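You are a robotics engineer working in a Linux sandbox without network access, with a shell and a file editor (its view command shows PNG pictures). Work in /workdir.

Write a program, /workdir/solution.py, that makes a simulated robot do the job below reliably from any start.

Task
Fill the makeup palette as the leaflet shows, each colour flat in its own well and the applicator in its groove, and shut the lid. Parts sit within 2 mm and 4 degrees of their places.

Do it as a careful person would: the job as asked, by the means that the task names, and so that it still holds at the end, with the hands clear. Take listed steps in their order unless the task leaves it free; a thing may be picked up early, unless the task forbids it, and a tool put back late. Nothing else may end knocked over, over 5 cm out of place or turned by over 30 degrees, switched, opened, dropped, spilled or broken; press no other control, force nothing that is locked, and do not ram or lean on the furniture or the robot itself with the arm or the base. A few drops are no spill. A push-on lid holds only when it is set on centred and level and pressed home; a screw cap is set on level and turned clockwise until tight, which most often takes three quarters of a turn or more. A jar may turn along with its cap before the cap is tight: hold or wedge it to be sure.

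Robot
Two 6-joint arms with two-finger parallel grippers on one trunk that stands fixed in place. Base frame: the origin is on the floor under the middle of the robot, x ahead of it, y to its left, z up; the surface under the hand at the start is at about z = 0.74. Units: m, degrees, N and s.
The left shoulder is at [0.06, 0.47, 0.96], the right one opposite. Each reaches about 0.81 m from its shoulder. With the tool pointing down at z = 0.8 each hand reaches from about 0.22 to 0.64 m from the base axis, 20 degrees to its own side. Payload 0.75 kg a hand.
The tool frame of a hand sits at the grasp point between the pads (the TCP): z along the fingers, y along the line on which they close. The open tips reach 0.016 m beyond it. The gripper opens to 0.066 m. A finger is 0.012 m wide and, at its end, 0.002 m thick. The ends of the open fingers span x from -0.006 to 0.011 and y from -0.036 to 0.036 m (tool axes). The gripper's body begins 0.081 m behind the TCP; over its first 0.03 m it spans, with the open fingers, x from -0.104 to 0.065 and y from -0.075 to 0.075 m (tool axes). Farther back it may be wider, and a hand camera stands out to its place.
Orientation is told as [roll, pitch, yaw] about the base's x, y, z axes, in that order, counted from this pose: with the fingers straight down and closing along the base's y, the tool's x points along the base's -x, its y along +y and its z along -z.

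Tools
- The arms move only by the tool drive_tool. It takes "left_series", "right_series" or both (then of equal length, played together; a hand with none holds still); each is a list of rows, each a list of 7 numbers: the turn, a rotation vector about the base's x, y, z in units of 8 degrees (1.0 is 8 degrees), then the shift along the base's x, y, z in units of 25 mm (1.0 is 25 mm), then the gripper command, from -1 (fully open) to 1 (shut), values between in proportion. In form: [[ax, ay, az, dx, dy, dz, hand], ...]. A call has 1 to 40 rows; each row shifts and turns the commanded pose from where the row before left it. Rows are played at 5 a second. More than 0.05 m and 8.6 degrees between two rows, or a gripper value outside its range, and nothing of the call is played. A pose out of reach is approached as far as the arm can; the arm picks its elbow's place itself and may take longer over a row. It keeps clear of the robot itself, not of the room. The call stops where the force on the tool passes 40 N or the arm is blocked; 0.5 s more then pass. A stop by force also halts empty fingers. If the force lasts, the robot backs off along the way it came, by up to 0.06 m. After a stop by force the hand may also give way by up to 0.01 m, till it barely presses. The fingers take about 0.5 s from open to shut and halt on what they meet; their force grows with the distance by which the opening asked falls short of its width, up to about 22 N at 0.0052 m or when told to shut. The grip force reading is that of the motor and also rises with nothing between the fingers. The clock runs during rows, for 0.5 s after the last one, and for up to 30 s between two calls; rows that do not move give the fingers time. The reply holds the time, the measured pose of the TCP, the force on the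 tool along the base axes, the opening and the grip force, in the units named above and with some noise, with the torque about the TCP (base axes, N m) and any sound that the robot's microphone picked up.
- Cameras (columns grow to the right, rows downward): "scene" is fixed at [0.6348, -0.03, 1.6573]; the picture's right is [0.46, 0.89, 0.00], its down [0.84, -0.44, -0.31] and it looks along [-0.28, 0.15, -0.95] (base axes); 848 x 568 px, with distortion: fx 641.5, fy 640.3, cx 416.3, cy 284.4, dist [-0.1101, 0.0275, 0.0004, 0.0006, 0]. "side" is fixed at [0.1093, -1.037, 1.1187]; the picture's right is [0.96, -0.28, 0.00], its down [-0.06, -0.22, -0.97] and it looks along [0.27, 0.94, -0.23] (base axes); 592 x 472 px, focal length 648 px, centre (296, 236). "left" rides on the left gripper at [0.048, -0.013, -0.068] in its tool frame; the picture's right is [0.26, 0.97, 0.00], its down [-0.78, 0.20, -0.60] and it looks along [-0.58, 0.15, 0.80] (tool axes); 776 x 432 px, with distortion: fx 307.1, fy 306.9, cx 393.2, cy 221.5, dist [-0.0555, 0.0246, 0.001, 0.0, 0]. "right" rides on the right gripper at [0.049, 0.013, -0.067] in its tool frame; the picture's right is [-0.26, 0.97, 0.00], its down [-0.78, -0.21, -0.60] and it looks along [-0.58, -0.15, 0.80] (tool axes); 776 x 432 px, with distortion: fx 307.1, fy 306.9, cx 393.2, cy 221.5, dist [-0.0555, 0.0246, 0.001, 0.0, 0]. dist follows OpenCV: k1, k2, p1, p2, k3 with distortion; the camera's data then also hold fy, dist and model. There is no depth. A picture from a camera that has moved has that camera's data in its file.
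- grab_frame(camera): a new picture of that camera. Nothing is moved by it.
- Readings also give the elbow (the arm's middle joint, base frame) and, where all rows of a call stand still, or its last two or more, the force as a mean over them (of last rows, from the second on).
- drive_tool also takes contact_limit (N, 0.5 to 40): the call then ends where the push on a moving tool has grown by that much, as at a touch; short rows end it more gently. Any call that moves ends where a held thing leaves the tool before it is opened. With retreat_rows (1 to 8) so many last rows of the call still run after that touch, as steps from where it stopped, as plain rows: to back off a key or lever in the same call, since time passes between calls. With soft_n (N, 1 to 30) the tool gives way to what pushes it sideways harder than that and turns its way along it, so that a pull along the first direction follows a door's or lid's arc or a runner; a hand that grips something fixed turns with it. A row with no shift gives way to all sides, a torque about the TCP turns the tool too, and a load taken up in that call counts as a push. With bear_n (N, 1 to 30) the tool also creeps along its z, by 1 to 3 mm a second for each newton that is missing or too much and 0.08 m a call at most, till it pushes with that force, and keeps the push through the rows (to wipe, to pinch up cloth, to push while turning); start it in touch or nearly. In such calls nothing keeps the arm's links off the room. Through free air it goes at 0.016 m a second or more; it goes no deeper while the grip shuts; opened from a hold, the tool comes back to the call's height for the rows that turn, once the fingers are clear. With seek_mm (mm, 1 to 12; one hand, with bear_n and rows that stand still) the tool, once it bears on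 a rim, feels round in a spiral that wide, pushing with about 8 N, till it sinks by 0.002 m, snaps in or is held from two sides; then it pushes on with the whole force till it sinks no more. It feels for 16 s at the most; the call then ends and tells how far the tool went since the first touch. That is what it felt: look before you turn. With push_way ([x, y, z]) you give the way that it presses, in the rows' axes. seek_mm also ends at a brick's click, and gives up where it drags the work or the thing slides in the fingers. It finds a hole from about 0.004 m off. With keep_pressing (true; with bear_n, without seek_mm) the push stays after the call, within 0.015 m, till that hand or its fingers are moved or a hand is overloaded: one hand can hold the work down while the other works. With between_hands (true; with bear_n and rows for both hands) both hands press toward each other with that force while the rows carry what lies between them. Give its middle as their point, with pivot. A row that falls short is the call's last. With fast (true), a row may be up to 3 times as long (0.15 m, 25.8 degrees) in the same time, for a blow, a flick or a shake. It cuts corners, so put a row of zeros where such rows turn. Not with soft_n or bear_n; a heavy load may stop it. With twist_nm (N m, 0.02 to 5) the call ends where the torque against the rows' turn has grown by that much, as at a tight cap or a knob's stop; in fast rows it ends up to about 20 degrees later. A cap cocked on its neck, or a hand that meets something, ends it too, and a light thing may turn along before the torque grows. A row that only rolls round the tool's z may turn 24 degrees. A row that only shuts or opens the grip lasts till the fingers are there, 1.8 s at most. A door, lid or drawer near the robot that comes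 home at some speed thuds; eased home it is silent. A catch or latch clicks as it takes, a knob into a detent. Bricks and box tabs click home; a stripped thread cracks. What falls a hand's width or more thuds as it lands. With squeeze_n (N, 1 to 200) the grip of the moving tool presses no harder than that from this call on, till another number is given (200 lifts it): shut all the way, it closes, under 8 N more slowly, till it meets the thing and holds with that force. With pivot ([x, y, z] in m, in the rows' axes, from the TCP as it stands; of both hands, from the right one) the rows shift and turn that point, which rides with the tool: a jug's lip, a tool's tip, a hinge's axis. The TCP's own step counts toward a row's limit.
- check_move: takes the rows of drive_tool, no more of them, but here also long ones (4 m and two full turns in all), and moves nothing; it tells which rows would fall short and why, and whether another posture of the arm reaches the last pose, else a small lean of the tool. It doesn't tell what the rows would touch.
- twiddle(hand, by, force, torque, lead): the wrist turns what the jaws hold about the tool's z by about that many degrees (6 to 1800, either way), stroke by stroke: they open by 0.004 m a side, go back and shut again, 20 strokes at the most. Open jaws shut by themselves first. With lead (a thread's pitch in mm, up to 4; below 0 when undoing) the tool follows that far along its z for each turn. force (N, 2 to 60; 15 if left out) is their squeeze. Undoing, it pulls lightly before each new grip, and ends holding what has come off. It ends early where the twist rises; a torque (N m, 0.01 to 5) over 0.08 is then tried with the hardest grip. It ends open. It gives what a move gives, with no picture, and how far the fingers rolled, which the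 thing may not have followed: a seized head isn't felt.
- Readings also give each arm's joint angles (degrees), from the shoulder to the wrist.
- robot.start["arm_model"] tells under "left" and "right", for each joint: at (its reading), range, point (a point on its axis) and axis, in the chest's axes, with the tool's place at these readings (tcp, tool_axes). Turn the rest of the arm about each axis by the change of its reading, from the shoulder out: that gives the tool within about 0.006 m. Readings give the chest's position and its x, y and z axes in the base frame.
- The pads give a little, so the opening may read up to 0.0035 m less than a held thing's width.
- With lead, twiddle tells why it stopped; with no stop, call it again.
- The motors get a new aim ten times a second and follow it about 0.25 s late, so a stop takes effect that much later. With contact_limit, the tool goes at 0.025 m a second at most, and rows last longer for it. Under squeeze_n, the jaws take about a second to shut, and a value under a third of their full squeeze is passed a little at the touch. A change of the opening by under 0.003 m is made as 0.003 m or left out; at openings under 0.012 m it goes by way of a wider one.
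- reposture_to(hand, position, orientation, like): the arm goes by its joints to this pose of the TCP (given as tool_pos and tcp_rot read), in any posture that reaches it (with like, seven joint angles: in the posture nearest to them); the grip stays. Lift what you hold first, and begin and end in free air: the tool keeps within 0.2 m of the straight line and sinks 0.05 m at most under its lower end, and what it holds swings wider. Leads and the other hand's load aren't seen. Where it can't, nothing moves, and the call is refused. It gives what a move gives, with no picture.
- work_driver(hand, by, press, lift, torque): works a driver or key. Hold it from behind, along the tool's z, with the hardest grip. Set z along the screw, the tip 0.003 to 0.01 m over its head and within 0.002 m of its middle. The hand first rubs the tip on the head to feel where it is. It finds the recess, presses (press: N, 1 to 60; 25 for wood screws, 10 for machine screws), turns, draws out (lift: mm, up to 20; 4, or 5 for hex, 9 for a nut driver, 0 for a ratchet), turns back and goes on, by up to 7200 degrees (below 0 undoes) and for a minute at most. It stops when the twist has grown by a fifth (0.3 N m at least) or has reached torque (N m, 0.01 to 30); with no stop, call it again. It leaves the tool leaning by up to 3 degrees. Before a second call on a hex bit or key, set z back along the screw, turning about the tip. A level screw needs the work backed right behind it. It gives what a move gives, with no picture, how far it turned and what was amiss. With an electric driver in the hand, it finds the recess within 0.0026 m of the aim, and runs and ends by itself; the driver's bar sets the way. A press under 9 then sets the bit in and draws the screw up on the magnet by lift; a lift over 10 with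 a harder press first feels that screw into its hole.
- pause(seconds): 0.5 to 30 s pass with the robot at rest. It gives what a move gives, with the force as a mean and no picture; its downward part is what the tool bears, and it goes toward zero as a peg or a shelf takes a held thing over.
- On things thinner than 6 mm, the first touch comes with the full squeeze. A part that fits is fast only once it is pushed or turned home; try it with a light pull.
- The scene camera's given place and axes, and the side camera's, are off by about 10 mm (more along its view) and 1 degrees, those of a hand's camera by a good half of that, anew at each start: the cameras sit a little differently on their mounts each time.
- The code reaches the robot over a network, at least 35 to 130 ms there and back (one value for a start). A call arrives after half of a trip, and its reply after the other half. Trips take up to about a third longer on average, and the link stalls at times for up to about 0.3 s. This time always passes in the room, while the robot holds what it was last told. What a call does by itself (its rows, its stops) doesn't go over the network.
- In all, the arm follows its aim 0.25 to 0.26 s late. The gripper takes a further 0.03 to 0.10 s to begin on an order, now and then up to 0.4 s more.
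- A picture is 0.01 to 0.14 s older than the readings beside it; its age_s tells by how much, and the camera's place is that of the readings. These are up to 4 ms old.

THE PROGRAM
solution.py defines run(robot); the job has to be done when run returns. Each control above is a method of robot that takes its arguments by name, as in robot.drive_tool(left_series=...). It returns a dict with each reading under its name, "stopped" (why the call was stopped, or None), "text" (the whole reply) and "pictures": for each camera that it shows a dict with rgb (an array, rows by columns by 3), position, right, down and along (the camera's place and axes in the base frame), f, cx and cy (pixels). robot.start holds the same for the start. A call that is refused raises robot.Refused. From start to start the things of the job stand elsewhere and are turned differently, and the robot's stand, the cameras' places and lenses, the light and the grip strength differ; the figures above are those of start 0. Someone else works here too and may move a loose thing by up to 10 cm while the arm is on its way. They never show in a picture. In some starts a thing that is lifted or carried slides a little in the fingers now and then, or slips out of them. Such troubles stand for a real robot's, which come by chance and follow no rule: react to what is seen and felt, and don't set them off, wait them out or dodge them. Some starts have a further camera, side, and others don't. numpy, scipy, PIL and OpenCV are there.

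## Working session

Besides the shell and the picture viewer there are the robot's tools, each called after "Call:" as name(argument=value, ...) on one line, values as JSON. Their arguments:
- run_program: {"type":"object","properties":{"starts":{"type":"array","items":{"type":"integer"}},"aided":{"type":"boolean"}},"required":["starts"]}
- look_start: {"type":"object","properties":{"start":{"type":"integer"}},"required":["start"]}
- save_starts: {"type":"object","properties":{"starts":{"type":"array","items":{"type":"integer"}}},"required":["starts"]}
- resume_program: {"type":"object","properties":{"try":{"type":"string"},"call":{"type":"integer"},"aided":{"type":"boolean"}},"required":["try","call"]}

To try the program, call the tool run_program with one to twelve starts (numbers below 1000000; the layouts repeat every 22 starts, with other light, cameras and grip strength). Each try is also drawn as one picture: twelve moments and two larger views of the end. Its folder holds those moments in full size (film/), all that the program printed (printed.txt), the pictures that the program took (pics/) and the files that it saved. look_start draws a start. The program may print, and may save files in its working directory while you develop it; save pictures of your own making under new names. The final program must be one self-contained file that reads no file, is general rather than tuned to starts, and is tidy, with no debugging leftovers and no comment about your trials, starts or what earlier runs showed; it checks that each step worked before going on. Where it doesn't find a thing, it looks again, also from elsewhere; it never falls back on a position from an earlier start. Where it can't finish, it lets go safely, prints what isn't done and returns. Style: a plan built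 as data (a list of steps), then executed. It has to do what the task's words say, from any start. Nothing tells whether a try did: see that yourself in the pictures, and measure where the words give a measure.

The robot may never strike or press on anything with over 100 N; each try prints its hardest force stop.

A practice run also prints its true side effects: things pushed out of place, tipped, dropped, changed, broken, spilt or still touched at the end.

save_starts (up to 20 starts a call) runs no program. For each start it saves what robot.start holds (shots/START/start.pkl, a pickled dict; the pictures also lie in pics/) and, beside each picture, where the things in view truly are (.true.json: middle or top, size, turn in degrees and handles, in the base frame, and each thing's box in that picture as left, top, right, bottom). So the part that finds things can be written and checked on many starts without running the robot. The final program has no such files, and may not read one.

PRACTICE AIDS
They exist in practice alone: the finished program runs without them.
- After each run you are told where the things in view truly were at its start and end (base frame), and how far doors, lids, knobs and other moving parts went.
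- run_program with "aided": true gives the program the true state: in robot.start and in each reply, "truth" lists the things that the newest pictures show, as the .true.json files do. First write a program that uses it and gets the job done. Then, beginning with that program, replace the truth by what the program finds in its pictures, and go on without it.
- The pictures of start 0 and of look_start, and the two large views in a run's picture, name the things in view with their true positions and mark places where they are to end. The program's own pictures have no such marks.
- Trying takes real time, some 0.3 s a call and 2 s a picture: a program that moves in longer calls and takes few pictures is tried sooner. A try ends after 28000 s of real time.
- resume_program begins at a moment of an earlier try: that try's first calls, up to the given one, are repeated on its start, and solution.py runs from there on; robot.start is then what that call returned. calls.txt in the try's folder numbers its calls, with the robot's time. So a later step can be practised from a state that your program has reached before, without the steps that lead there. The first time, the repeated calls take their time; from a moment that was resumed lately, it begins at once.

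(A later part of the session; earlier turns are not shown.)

```bash
cd /workdir; ls; wc -l src/*; cat build.sh; cat dev/ed.py; cat dev/hook.py
```

```text
__pycache__
build.sh
dev
pics
runs
shots
solution.py
src
start0
tmp
   90 src/a_geometry.py
   82 src/b_things.py
  357 src/c_vision.py
  236 src/d_arm.py
  221 src/e_sight.py
  128 src/f_routes.py
  536 src/g_job.py
 1650 total
cat src/[a-z]_*.py dev/hook.py > solution.py && python3 -m py_compile solution.py && echo built
def sub(f,a,b):
    f='/workdir/src/'+{'a':'a_geometry','b':'b_things','c':'c_vision','d':'d_arm','e':'e_sight','f':'f_routes','g':'g_job'}[f]+'.py'
    s=open(f).read(); assert s.count(a)==1,(f,s.count(a),a); open(f,'w').write(s.replace(a,b))
def between(f,a,b,new):
    f='/workdir/src/'+{'a':'a_geometry','b':'b_things','c':'c_vision','d':'d_arm','e':'e_sight','f':'f_routes','g':'g_job'}[f]+'.py'
    s=open(f).read(); assert s.count(a)==1,(f,s.count(a),a); i=s.index(a); j=len(s) if b is None else s.index(b,i+1); open(f,'w').write(s[:i]+new+s[j:])


import pickle as _pickle, time as _time, traceback as _tb
_LOG=[]
def dbg(*a,level=1):
    if a[0]=='truth':
        p=a[1]; n=p.name if p.half==STICK else p.name+(' eyeshadow pan' if p.half==ROUND else ' pan'); T=ROBOT.truth
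        if n not in T or 'makeup palette' not in T: return
        w=T['makeup palette']; W=pose(np.array(w['centre'][:2]+[.754])*1000,rot_z(w['yaw']))@pose((0,-2,0))
        a=('TRUTH',n,carry(inv(W@p.well),np.array(T[n]['centre'])*1000+[0,0,4]),'tilt',T[n].get('tilt'),'yaw',T[n].get('yaw',0)-w['yaw'],'palette',w['centre'],w['yaw'])
    line=f'[{len(ROBOT.log)-1}] '+' '.join(str(x) for x in a); _LOG.append(('  ' if level>1 else '')+line)
    if a[0]=='MISHAP' and 'Traceback' in a[1]: print(line); raise SystemExit
class _Logged:
    def __init__(s,r):
        s._r=r; s.start=r.start; s.Refused=r.Refused; s.log=[('start',{},r.start)]; s.truth={}
        s._note(r.start)
    def _note(s,rep):
        for t in rep.get('truth',[]) or []: s.truth[t['name']]=t
    def __getattr__(s,n):
        f=getattr(s._r,n)
        def g(**k):
            rep=f(**k); s._note(rep)
            d={a:b for a,b in rep.items() if a!='text' or rep.get('stopped') or 'heard' in b or 'sound' in b or 'short' in b or 'microphone' in b}
            if d.get('pictures'): d['pictures']={c:{a:b for a,b in p.items() if a!='rgb'} for c,p in d['pictures'].items()}
            s.log.append((n,k,d))
            if 'text' in d and n!='grab_frame': dbg('TEXT',[l for l in d['text'].split('\n') if not l.startswith(('left_','right_','chest','time_s','truth'))])
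            return rep
        return g
_STATES={}; _shoot=Sight.shoot
def _hook(self,arm):
    shot=_shoot(self,arm)
    _STATES[len(ROBOT.log)-1]=dict(width=shot.width,camera=arm.camera_at(shot.joints),tool=arm.tool_at(shot.joints),palette=None if self.palette is None else self.palette.copy(),seated=[p.seated for p in self.parts],poses=[p.pose for p in self.parts],gain=self.gains.get(arm.name),arm=arm.name)
    return shot
Sight.shoot=_hook
_run=run
def run(robot):
    global ROBOT
    ROBOT=r=_Logged(robot); np.set_printoptions(suppress=True,precision=2,linewidth=200,legacy='1.25')
    try: _run(r)
    except SystemExit: pass
    except Exception: dbg(_tb.format_exc())
    finally:
        r.log[0]=('start',{},{**robot.start,'pictures':{c:{a:b for a,b in p.items() if a!='rgb'} for c,p in robot.start['pictures'].items()}})
        _pickle.dump(r.log,open('log.pkl','wb')); _pickle.dump(_STATES,open('states.pkl','wb')); open('debug.txt','w').write('\n'.join(_LOG)); print('calls',len(r.log),'cpu',round(_time.process_time(),1))
```

```bash
cd /workdir; cat src/a_geometry.py src/b_things.py src/c_vision.py
```

```text
"""Fills the makeup palette as its leaflet shows and shuts the lid.

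Lengths are in millimetres and angles in degrees; poses are 4 x 4 matrices.
"""
import copy
from collections import namedtuple
from contextlib import suppress
from functools import partial
from itertools import product

import cv2
import numpy as np
from numpy.linalg import inv, norm
from scipy.spatial.transform import Rotation


# ---------------------------------------------------------------- poses

UP = np.array([0, 0, 1.0])


def pose(position=(0, 0, 0), rotation=np.eye(3)):
    matrix = np.eye(4)
    matrix[:3, :3], matrix[:3, 3] = rotation, position
    return matrix


def rot_z(angle):
    c, s = np.cos(np.radians(angle)), np.sin(np.radians(angle))
    return np.array([[c, -s, 0], [s, c, 0], [0, 0, 1]])


def rot_y(angle):
    c, s = np.cos(np.radians(angle)), np.sin(np.radians(angle))
    return np.array([[c, 0, s], [0, 1, 0], [-s, 0, c]])


def turned(vector):
    return Rotation.from_rotvec(vector, degrees=True).as_matrix()


def turn_of(rotation):
    return Rotation.from_matrix(rotation).as_rotvec(degrees=True)


def carry(frame, points):
    return np.asarray(points, float) @ frame[:3, :3].T + frame[:3, 3]


def nudge(step, pivot=(0, 0, 0)):
    """The motion that shifts by step[:3] and turns by step[3:] about the pivot."""
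    rotation = turned(step[3:])
    return pose(np.asarray(step[:3]) + pivot - rotation @ pivot, rotation)


def step_of(motion):
    return np.r_[motion[:3, 3], turn_of(motion[:3, :3])]


def yaw_of(frame):
    return np.degrees(np.arctan2(frame[1, 0], frame[0, 0]))


def lean_of(frame):
    return np.degrees(np.arccos(np.clip(frame[2, 2], -1, 1)))


def levelled(frame, height):
    return pose((*frame[:2, 3], height), rot_z(yaw_of(frame)))


def apart(one, other):
    return norm((one - other)[:2, 3])


def wrap(angle, period=360):
    return (angle + period / 2) % period - period / 2


def grid(*axes):
    return np.stack(np.meshgrid(*axes, indexing="ij"), -1).reshape(-1, len(axes)).astype(float)


def unit(vectors):
    return vectors / np.maximum(np.linalg.norm(vectors, axis=-1, keepdims=True), 1e-9)


def jacobian(function, at):
    value = function(at)
    return np.stack([(function(at + step) - value) / 0.01 for step in 0.01 * np.eye(len(at))], 1)


# ---------------------------------------------------------------- the things of the job
# The palette's frame lies in the middle of its top face: x to the right, y toward the hinge.
# A part's frame lies in the middle of its top face, x along its longer side.

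TABLE, WORK_MIDDLE = 740.0, (470.0, 0.0)
PALETTE_HALF, PALETTE_HEIGHT, PALETTE_COLOUR = (94.8, 70.8), 14.0, (204, 172, 159)
HINGE_X, HINGE_Y, LID_RISE, LID_LENGTH, LID_OPEN = 57.0, 72.0, 5.0, 146.0, 113.0
PART_HEIGHT, RIM_WIDTH, POWDER_DEPTH = 8.0, 0.7, 0.45
WELL_DEPTH, WELL_PLAY, CHAMFER = 5.0, 0.6, 1.0
RAIL_LEVEL = TABLE + 24

ROUND, OBLONG, STICK = (13.0, 13.0), (22.0, 13.0), (50.0, 4.0)

# The leaflet, in its order: name, half sizes, middle of the well, colour in white light.
LEAFLET = [
    ("white", ROUND, (-68, 44), (255, 255, 255)),
    ("yellow", ROUND, (-32, 44), (250, 212, 62)),
    ("orange", ROUND, (4, 44), (199, 107, 47)),
    ("red", ROUND, (-68, 8), (168, 58, 53)),
    ("purple", ROUND, (-32, 8), (107, 66, 140)),
    ("blue", ROUND, (4, 8), (55, 91, 164)),
    ("green", ROUND, (-68, -28), (73, 153, 83)),
    ("brown", ROUND, (-32, -28), (82, 58, 43)),
    ("black", ROUND, (4, -28), (51, 51, 51)),
    ("highlighter", OBLONG, (58, 44), (255, 245, 205)),
    ("blusher", OBLONG, (58, 8), (255, 168, 203)),
    ("bronzer", OBLONG, (58, -28), (165, 108, 67)),
    ("applicator", STICK, (0, -56.5), (50, 50, 50)),
]


class Part:
    def __init__(self, name, half, well, colour):
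        self.name, self.half, self.colour = name, half, np.array(colour, float)
        self.well = pose((*well, 0))
        self.seat = pose((*well, PART_HEIGHT - WELL_DEPTH))
        self.pose = None        # where it was last seen, in the base frame
        self.seated = None      # its pose in the palette's frame, once it lies in its well
        self.tried, self.not_at = [], []    # the stances in which it was reached for; places that proved empty

    def outline(self, grow=0.0, spacing=2.5):
        return outline(np.add(self.half, grow), self.half == ROUND, spacing)

    def hull(self, grow=0.0):
        rim = self.outline(grow)[0]
        return np.vstack([rim + (0, 0, grow), rim - (0, 0, PART_HEIGHT + grow)])

    def twin(self, frame, yaw):
        """Of the poses in which the part looks the same, the one nearest to this yaw."""
        turn = yaw - yaw_of(frame)
        return frame @ pose(rotation=rot_z(turn if self.half == ROUND else 180 * round(turn / 180)))

    def width_across(self, frame, heading):
        return 2 * self.half[int(abs(wrap(heading - yaw_of(frame), 180)) < 45)]


def outline(half, is_round=False, spacing=2.5, corner=2.0):
    """Points round a circle or a rectangle, and their outward normals."""
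    if is_round:
        angles = np.linspace(0, 2 * np.pi, int(2 * np.pi * half[0] / spacing), endpoint=False)
        normals = np.c_[np.cos(angles), np.sin(angles), 0 * angles]
        return normals * half[0], normals
    points, normals = [], []
    for quarter in range(4):
        out, along = rot_z(90 * quarter).T[:2]
        span = half[1 - quarter % 2] - corner
        steps = np.linspace(-span, span, int(2 * span / spacing) + 2)
        points.append(out * half[quarter % 2] + np.outer(steps, along))
        normals.append(np.tile(out, (len(steps), 1)))
    return np.vstack(points), np.vstack(normals)


def off_palette(palette, points):
    """How far the points lie outside the palette, seen from above."""
    return (abs(carry(inv(palette), points))[..., :2] - PALETTE_HALF).max(-1)


def lid_frame(palette, angle):
    """The frame at the lid's hinged edge: the lid runs along -y and its outer face looks along z."""
    return palette @ pose((0, HINGE_Y, 0), turned((-angle, 0, 0))) @ pose((0, 0, LID_RISE))


# ---------------------------------------------------------------- pictures

# The colour rises toward the left of the tangent; the echo leads to a second such step close by.
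Edges = namedtuple("Edges", "points tangents colours echoes")
Fit = namedtuple("Fit", "pose support count information")

HALF_SHADE = 0.33
DARKER, BLUER = -unit(np.ones(3)), unit(np.array([0.1, -0.3, 0.95]))


def edges(points, tangents, colour, echo=0.0):
    return Edges(points, *(np.broadcast_to(field, points.shape) for field in (tangents, colour, echo)))


def joined(pieces):
    return Edges(*map(np.vstack, zip(*pieces)))


def sample(image, pixels):
    flat = pixels.reshape(-1, pixels.shape[-2], 2).astype(np.float32)
    pieces = [cv2.remap(image, flat[i:i + 30000], None, cv2.INTER_LINEAR) for i in range(0, len(flat), 30000)]
    return np.concatenate(pieces).reshape(pixels.shape[:-1] + image.shape[2:])


def tint(rgb):
    """Brightness, redness and blueness on a log scale."""
    logs = np.log(np.maximum(rgb, 0) + 8)
    return np.stack([logs.mean(-1), logs[..., 0] - logs[..., 1], logs[..., 2] - logs[..., 1]], -1)


def stated_pose(picture):
    u, _, v = np.linalg.svd(np.array([picture["right"], picture["down"], picture["along"]], float).T)
    return pose(1000 * np.asarray(picture["position"]), u @ v)


class View:
    """A picture with its camera's pose and a mask of the pixels that nothing known hides."""

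    def __init__(self, picture, camera_pose, gain=np.ones(3)):
        self.pose, self.gain = camera_pose, gain
        self.rgb = cv2.GaussianBlur(np.asarray(picture["rgb"], np.float32), (0, 0), 0.7) * np.float32(gain)
        self.focal = np.array([picture["f"], picture.get("fy", picture["f"])], float)
        self.centre = np.array([picture["cx"], picture["cy"]], float)
        self.distortion = np.array(picture.get("dist", np.zeros(5)), float)
        self.free = np.pad(np.ones(np.subtract(self.rgb.shape[:2], 6), np.float32), 3)

    def project(self, frame, points):
        seen = carry(inv(self.pose) @ frame, points)
        x, y = np.moveaxis(seen[..., :2] / np.maximum(seen[..., 2:], 1), -1, 0)
        k1, k2, p1, p2, k3 = self.distortion
        r = np.minimum(x * x + y * y, 2.5)
        scale = 1 + r * (k1 + r * (k2 + r * k3))
        shear = np.where(r < 2.5, 2 * (p1 * y + p2 * x), 0)
        return np.stack([x * (scale + shear) + p2 * r, y * (scale + shear) + p1 * r], -1) * self.focal + self.centre

    def eye(self, frame):
        return carry(inv(frame), self.pose[:3, 3])

    def hiding(self, frame, hulls, margin=4):
        """The same view with the outlines of these convex bodies masked."""
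        view = copy.copy(self)
        view.free = self.free.copy()
        for hull in hulls:
            corners = cv2.convexHull(np.clip(self.project(frame, hull), -9000, 9000).round().astype(np.int32))
            cv2.fillConvexPoly(view.free, corners, 0)
            cv2.polylines(view.free, [corners], True, 0, 2 * margin)
        return view

    def colour_at(self, frame, points):
        pixels = self.project(frame, points)[None]
        shown = sample(self.free, pixels)[0] > 0.99
        return np.median(sample(self.rgb, pixels)[0][shown], 0) if shown.sum() >= 4 else None

    def from_above(self, centre, half, cell):
        """The picture laid onto the level plane through centre: colours, mask and each cell's place."""
        steps = np.arange(-half, half + cell / 2, cell)
        places = (grid(steps, steps, [0]) + centre).reshape(len(steps), len(steps), 3)
        pixels = self.project(np.eye(4), places)
        return sample(self.rgb, pixels), sample(self.free, pixels), places

    def across(self, frame, model):
        """Where the edges fall in the picture, and their normals there."""
        pixels = self.project(frame, model.points)
        along = unit(self.project(frame, model.points + 0.1 * model.tangents) - pixels)
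        return pixels, np.c_[along[:, 1], -along[:, 0]]

    def find_edges(self, frame, model, reach):
        """Looks across each edge for its step of colour: pixels, normals, strengths, and which are in sight."""
        pixels, normals = self.across(frame, model)
        offsets = np.arange(-reach - 1, reach + 1.1, 0.5)
        lines = pixels[:, None] + offsets[:, None] * normals[:, None]
        echoes = lines + (self.project(frame, model.points + model.echoes) - pixels)[:, None]
        colours, free = (sample(self.rgb, lines) + sample(self.rgb, echoes)) / 2, sample(self.free, lines)
        levels = (colours * model.colours[:, None]).sum(2)
        steps = (levels[:, 2:] - levels[:, :-2]) / (norm(colours, axis=2).max(1)[:, None] + 20)
        steps, offsets = steps * (free[:, 1:-1] > 0.99), offsets[1:-1]
        is_peak = steps[:, 1:-1] >= np.maximum(steps[:, :-2], steps[:, 2:])
        best = (is_peak * (steps * np.exp(-0.5 * (offsets / reach) ** 2))[:, 1:-1]).argmax(1) + 1
        before, peak, after = (steps[np.arange(len(best)), best + i] for i in (-1, 0, 1))
        in_sight = free[:, abs(np.arange(free.shape[1]) - free.shape[1] // 2) <= 4].min(1) > 0.99
        clear = in_sight & (peak >= np.maximum(before, after)) & (peak > 0.012)
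        offset = offsets[best] + clear * 0.25 * (after - before) / np.maximum(2 * peak - before - after, 1e-9)
        return pixels + offset[:, None] * normals, normals, clear * np.clip(peak / 0.04, 0, 1), in_sight


def fit_edges(views, start, spread, reaches=(6, 3, 3), pivot=(0, 0, 0), tolerance=1.2):
    """Moves a frame, by about spread at most, till its edges match the pictures.

    views maps each View to a function that gives the edges to be seen from an eye point."""
    step, stiffness = np.zeros(6), np.diag(1 / np.square(spread))
    for reach in reaches:
        frame = start @ nudge(step, pivot)
        models = [model(view.eye(frame)) for view, model in views.items()]
        found = [view.find_edges(frame, seen, reach) for view, seen in zip(views, models)]
        hits, normals, strength, in_sight = map(np.concatenate, zip(*found))

        def misses(trial):
            moved = start @ nudge(trial, pivot)
            pixels = np.vstack([view.project(moved, seen.points) for view, seen in zip(views, models)])
            return np.where(in_sight, ((pixels - hits) * normals).sum(1), 0)

        slopes = jacobian(misses, step)
        for _ in range(5):
            miss = misses(step)
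            weighted = slopes.T * (2 * strength / (1 + (5 * miss / reach) ** 2))
            step = step - np.linalg.solve(weighted @ slopes + stiffness, weighted @ miss + stiffness @ step)
    matched = (strength > 0) & (abs(misses(step)) < tolerance)
    return Fit(start @ nudge(step, pivot), matched.sum() / max(in_sight.sum(), 1), int(matched.sum()), weighted @ slopes)


def likely_poses(view, frames, model, shifts, blur, count):
    """Tries every frame at every shift and returns the few, well apart, at which the edges agree best."""
    logs = cv2.GaussianBlur(np.log(view.rgb + 10), (0, 0), blur)
    slopes = [cv2.Sobel(logs, -1, *axis) * view.free[..., None] * (blur / 8) for axis in ((1, 0), (0, 1))]
    scores = []
    for frame in frames:
        seen = model(view.eye(frame))
        seen = Edges(*(field[::1 + len(field) // 200] for field in seen))
        normals, pixels = view.across(frame, seen)[1], view.project(frame, seen.points + shifts[:, None])
        rise = sum((sample(slope, pixels) * seen.colours).sum(2) * normals[:, i] for i, slope in enumerate(slopes))
        scores.append(np.tanh(rise / 0.08).sum(1))
    scores, chosen = np.array(scores), []
    for _ in range(count):
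        i, j = np.unravel_index(scores.argmax(), scores.shape)
        chosen.append(frames[i] @ pose(shifts[j]))
        alike = [abs(wrap(yaw_of(frame) - yaw_of(frames[i]))) < 10 for frame in frames]
        scores[np.ix_(alike, norm(shifts - shifts[j], axis=1) < 7)] = -np.inf
    return chosen


# ---------------------------------------------------------------- what the fingers, parts and palette look like

def finger_edges(width, _eye):
    """The outline of both fingertips as the hand's camera sees it, in the tool frame."""
    lines = [((13.6, 12.8, -10.5), (8.3, 1.7, 15.5), 12), ((9.1, 0, 15.5), (-1.5, 0, 15.5), 8),
             ((-1.5, 0, 15.5), (-14.3, 3.45, -20.5), 16)]
    pieces = []
    for side in (1, -1):
        for start, end, count in lines:
            points = np.linspace(start, end, count + 4)[2:-2] + (0, width / 2, 0)
            pieces.append(edges(points * (1, side, 1), unit(np.subtract(end, start)) * (side, 1, side), DARKER))
    return joined(pieces)


def finger_hulls(width):
    blade = [(9.1, 0, 15.5), (8.3, 2, 15.5), (-1.5, 0, 15.5), (-1.5, 2, 15.5),
             (21, 5, -40), (20, 25.5, -40), (-21, 5.3, -40), (-21, 25.5, -40)]
    knuckle = [rot_y(angle)[:, 0] * 24.5 + (-2, y, -46) for angle in range(0, 360, 20) for y in (8, 33)]
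    plate = grid((-10, 10), (8, 38), (-50, -75))
    return [(np.array(hull) + (0, width / 2, 0)) * (1, side, 1) for hull in (blade, knuckle, plate) for side in (1, -1)]


def left_of(normals):
    return np.cross(UP, normals)


def part_edges(part, eye, sunk=False):
    if part.half == STICK:
        return applicator_edges(eye, sunk)
    level = part.colour.mean()
    rim = np.interp(level, (170, 240, 255), (RIM_WIDTH, 0.55, 0.05))      # light colours merge with the bright rim
    hue = part.colour - level if level < 250 else 9 * BLUER               # white in the shade is still bluer than wood
    points, normals = part.outline(-rim, 2.0)
    return edges(points - POWDER_DEPTH * UP, left_of(normals), unit(hue + 0.05 * (level - 150)))


def silhouette(middle, half, radius, eye, count):
    """Points and tangents round a box with rounded edges as it is seen from eye."""
    toward = unit(eye - middle)
    aside = unit(np.cross(toward, (1, 0, 0)))
    angles = np.radians(np.arange(7.5, 375, 15))[:, None]
    normals = np.cos(angles) * aside + np.sin(angles) * np.cross(toward, aside)
    corners = middle + np.sign(normals) * np.subtract(half, radius) + radius * normals
    way = np.r_[0, np.cumsum(norm(np.diff(corners, axis=0), axis=1))]
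    marks = np.linspace(0, way[-1], count, endpoint=False)
    points, ahead = (np.stack([np.interp(marks + on, way, axis) for axis in corners.T], 1) for on in (0, 0.05))
    return points, unit(ahead - points)


def applicator_edges(eye, sunk):
    """The two white tips and the black handle, without joints and shaded undersides. Sunk, the handle has no outline."""
    tip, handle, pieces = ((8, 4, 4), 3.8, -DARKER), ((34, 3.4, 3.4), 1.5, DARKER), []
    for middle, (half, radius, colour) in ((-42, tip), (42, tip), (0, handle))[:2 if sunk else 3]:
        points, tangents = silhouette((middle, 0, -4), half, radius, eye, 30)
        lit = np.cross(tangents, unit(eye - points))[:, 2] > -0.3
        used = lit & (abs(abs(points[:, 0]) - 34) > 3)
        pieces.append(edges(points[used], tangents[used], colour))
    return joined(pieces)


def palette_edges(parts, eye):
    """The palette's rim, its empty wells and the parts that lie in the others."""
    points, normals = outline(PALETTE_HALF, spacing=4, corner=8)
    plain = (normals[:, 1] < 0.5) | (abs(abs(points[:, 0]) - HINGE_X) > 16)
    plain &= (unit(points - eye) * normals).sum(1) > -0.05      # a side that faces the eye shows no clear edge
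    pieces = [edges(points[plain] - 0.3 * UP, left_of(normals[plain]), BLUER)]
    for part in parts:
        if part.seated is not None:
            seen = part_edges(part, carry(inv(part.seated), eye), sunk=True)
            pieces.append(edges(carry(part.seated, seen.points), seen.tangents @ part.seated[:3, :3].T, seen.colours))
            continue
        points, normals = part.outline(WELL_PLAY + CHAMFER)
        points = carry(part.well, points)
        facing = (unit(points - eye) * normals).sum(1)
        far, near = facing > 0.15, facing < -0.3        # on the far side the wall shows below the chamfer
        pieces.append(edges(points[far], left_of(normals[far]), DARKER, -CHAMFER * (normals[far] + UP)))
        pieces.append(edges(points[near] - 0.3 * normals[near], left_of(normals[near]), DARKER))
    return joined(pieces)


# ---------------------------------------------------------------- finding things

def colour_distance(rgb, colour, shade=0.0):
    """How unlike rgb is to the colour as it looks in so much shade."""
    wanted = tint(colour) - (shade, 0, 0)
    slack = 0.09 + 0.2 * norm(wanted[..., 1:], axis=-1, keepdims=True)
    return norm((tint(rgb) - wanted) / np.where([True, False, False], 0.4, slack), axis=-1)


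def peaks(scores, places, count, apart):
    """The indices of the highest scores, of which no two lie closer than apart."""
    scores, chosen = scores.copy(), []
    for _ in range(count):
        index = np.unravel_index(scores.argmax(), scores.shape)
        chosen.append((index, scores[index]))
        scores[..., norm(places - places[index[-2:]], axis=2) < apart] = -np.inf
    return chosen


def part_guesses(view, part, centre, radius, count=5, cell=1.5):
    """Level poses within radius of centre at which a patch has the part's colour and shape."""
    rgb, free, places = view.from_above(centre, radius + part.half[0] + 6, cell)
    ground = np.float32(cv2.medianBlur(np.uint8(np.clip(rgb, 0, 255)), 37))
    stands_out = np.clip(colour_distance(rgb, ground) / 0.6 - 0.3, 0, 1) * free

    def likeness(colour):
        return np.float32(np.exp(-0.25 * colour_distance(rgb, colour) ** 2) * stands_out)

    def patch(yaw, half, at=0.0):
        steps = cell * np.arange(-(part.half[0] + 6) // cell, (part.half[0] + 6) // cell + 1.5)
        x, y, _ = abs(grid(steps, steps, [0]) @ rot_z(yaw) - (at, 0, 0)).T
        beyond = np.hypot(x, y) - half[0] if half == ROUND else np.maximum(x - half[0], y - half[1])
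        inside, around = beyond < -1, (beyond > 1) & (beyond < 5)
        return np.float32(inside / inside.sum() - around / around.sum()).reshape(len(steps), -1)

    body = likeness(part.colour)
    yaws = {ROUND: [0], OBLONG: range(0, 180, 10), STICK: range(0, 180, 4)}[part.half]
    if part.half == STICK:
        tips = likeness(np.array([225.0, 222, 215]))
        scores = [np.minimum(*(cv2.filter2D(tips, -1, patch(yaw, (7.5, 4), end)) for end in (-42.5, 42.5)))
                  + cv2.filter2D(body, -1, patch(yaw, (35, 4))) for yaw in yaws]
    else:
        scores = [cv2.filter2D(body, -1, patch(yaw, part.half)) for yaw in yaws]
    scores = np.where(norm(places - centre, axis=2) <= radius, np.array(scores), 0)
    return [pose(places[index[1:]], rot_z(yaws[index[0]]))
            for index, score in peaks(scores, places, count, 12) if score > 0.12]


def has_colour(view, part, frame):
    """Whether the face at this pose is more like the part than like any other of its shape."""
    seen = view.colour_at(frame, grid(*(np.linspace(-0.6 * half, 0.6 * half, 7) for half in part.half), [0]))
    if seen is None:
        return False
    distance, name = min((colour_distance(seen, np.array(colour), HALF_SHADE), name)
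                         for name, half, _, colour in LEAFLET if half == part.half)
    return name == part.name and distance < 2.8


def near_guesses(view, part, expected):
    """The expected pose, and poses around it at which the edges or the colour suggest the part."""
    shifts = grid(*[np.arange(-12, 13, 1.5)] * 2, [0])
    return [expected, *likely_poses(view, [expected], partial(part_edges, part), shifts, 1.5, 2),
            *part_guesses(view, part, expected[:3, 3], 18, 1, 1.0)]


def part_finds(view, part, guesses):
    """The poses, fitted from these guesses, at which the view shows the part; the clearest first."""
    views, fits = {view: partial(part_edges, part)}, []
    sharp = 0.6 if part.name == "black" else 1.0       # the shadow of a pan looks much like the black one
    for guess in guesses:
        if norm((view.pose - guess)[:3, 3]) < 400:
            flat, leaning = (fit_edges(views, guess, (15, 15, 12, lean, lean, 8), (10, 6, 3, 3), tolerance=sharp)
                             for lean in (0.3, 10))
            fits.append(leaning if flat.support < 0.85 and leaning.support > flat.support + 0.12 else flat)
        else:
            fits.append(fit_edges(views, guess, (5, 5, 0.1, 0.1, 0.1, 8), (3, 2)))
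    return [fit.pose for fit in sorted(fits, key=lambda fit: -fit.count) if shows(view, part, fit)]


def shows(view, part, fit):
    whole = len(part_edges(part, view.eye(fit.pose)).points)
    return fit.support > 0.75 and fit.count > 0.4 * whole and has_colour(view, part, fit.pose)


def palette_guesses(view, parts, centre, radius):
    """Poses of the palette, turned any way, on the most rose-coloured areas within radius of centre."""
    rgb, free, places = view.from_above(centre, radius, 4.0)
    _, red, blue = np.moveaxis(tint(rgb), -1, 0)
    usable = (free > 0.99) & (rgb.max(2) > 0.6 * np.median(rgb.max(2)[free > 0.99]))
    rose = np.float32(np.clip(red + blue - np.median((red + blue)[usable]), 0, 0.12) * usable)
    shifts = grid(np.arange(-24, 25, 4), np.arange(-24, 25, 4), [0])
    cell = norm(view.pose[:3, 3] - centre) / view.focal[0]
    for index, _ in peaks(cv2.GaussianBlur(rose, (0, 0), 11), places, 3, 90):
        frames = [pose(places[index], rot_z(yaw)) for yaw in range(0, 360, 5)]
        yield likely_poses(view, frames, partial(palette_edges, parts), shifts, 2.2 / cell, 4)


class Table:
    """The table from above: how far each place is from the nearest board or edge, and where the leaflet stands."""

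    CELL, HALF = 4.0, 400.0

    def __init__(self, view, palette, last_row):
        self.last_row = last_row        # the leaflet stands behind the last row of parts
        rgb, free, places = view.from_above(np.array([*WORK_MIDDLE, TABLE]), self.HALF, self.CELL)
        bright, red, blue = np.moveaxis(tint(cv2.GaussianBlur(rgb, (0, 0), 0.7)), -1, 0)
        shown, behind = free > 0.99, places[..., 0] > last_row + 35
        yellow = red - blue > np.percentile((red - blue)[shown & behind], 85) - 0.23
        lit = np.median(bright[shown & yellow & ~behind])
        own = off_palette(palette, places) < 14
        bare = own | shown & (yellow & (bright > lit - 0.9) | ~behind & (bright > lit + 0.1))
        self.gaps = self.CELL * cv2.distanceTransform(cv2.medianBlur(np.uint8(bare), 3), cv2.DIST_L2, 5)
        paper = np.uint8(shown & behind & ~yellow & ~own)
        for operation, size in ((cv2.MORPH_OPEN, 3), (cv2.MORPH_CLOSE, 9), (cv2.MORPH_OPEN, 15)):
            paper = cv2.morphologyEx(paper, operation, np.ones((size, size)))
        foot = np.where(paper, places[..., 0], 2000).min(0)
        self.marks, self.foot = places[0, :, 1], cv2.erode(foot[None], np.ones((1, 13)))[0]

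    def gap(self, points):
        cells = (np.asarray(points)[:, :2] - WORK_MIDDLE + self.HALF) / self.CELL
        return sample(self.gaps, cells[None, :, ::-1]).min()

    def before_leaflet(self, points):
        """How far the points are in front of the leaflet, which leans back."""
        return (np.interp(points[:, 1], self.marks, self.foot) + 0.3 * (points[:, 2] - TABLE) - points[:, 0]).min()
```

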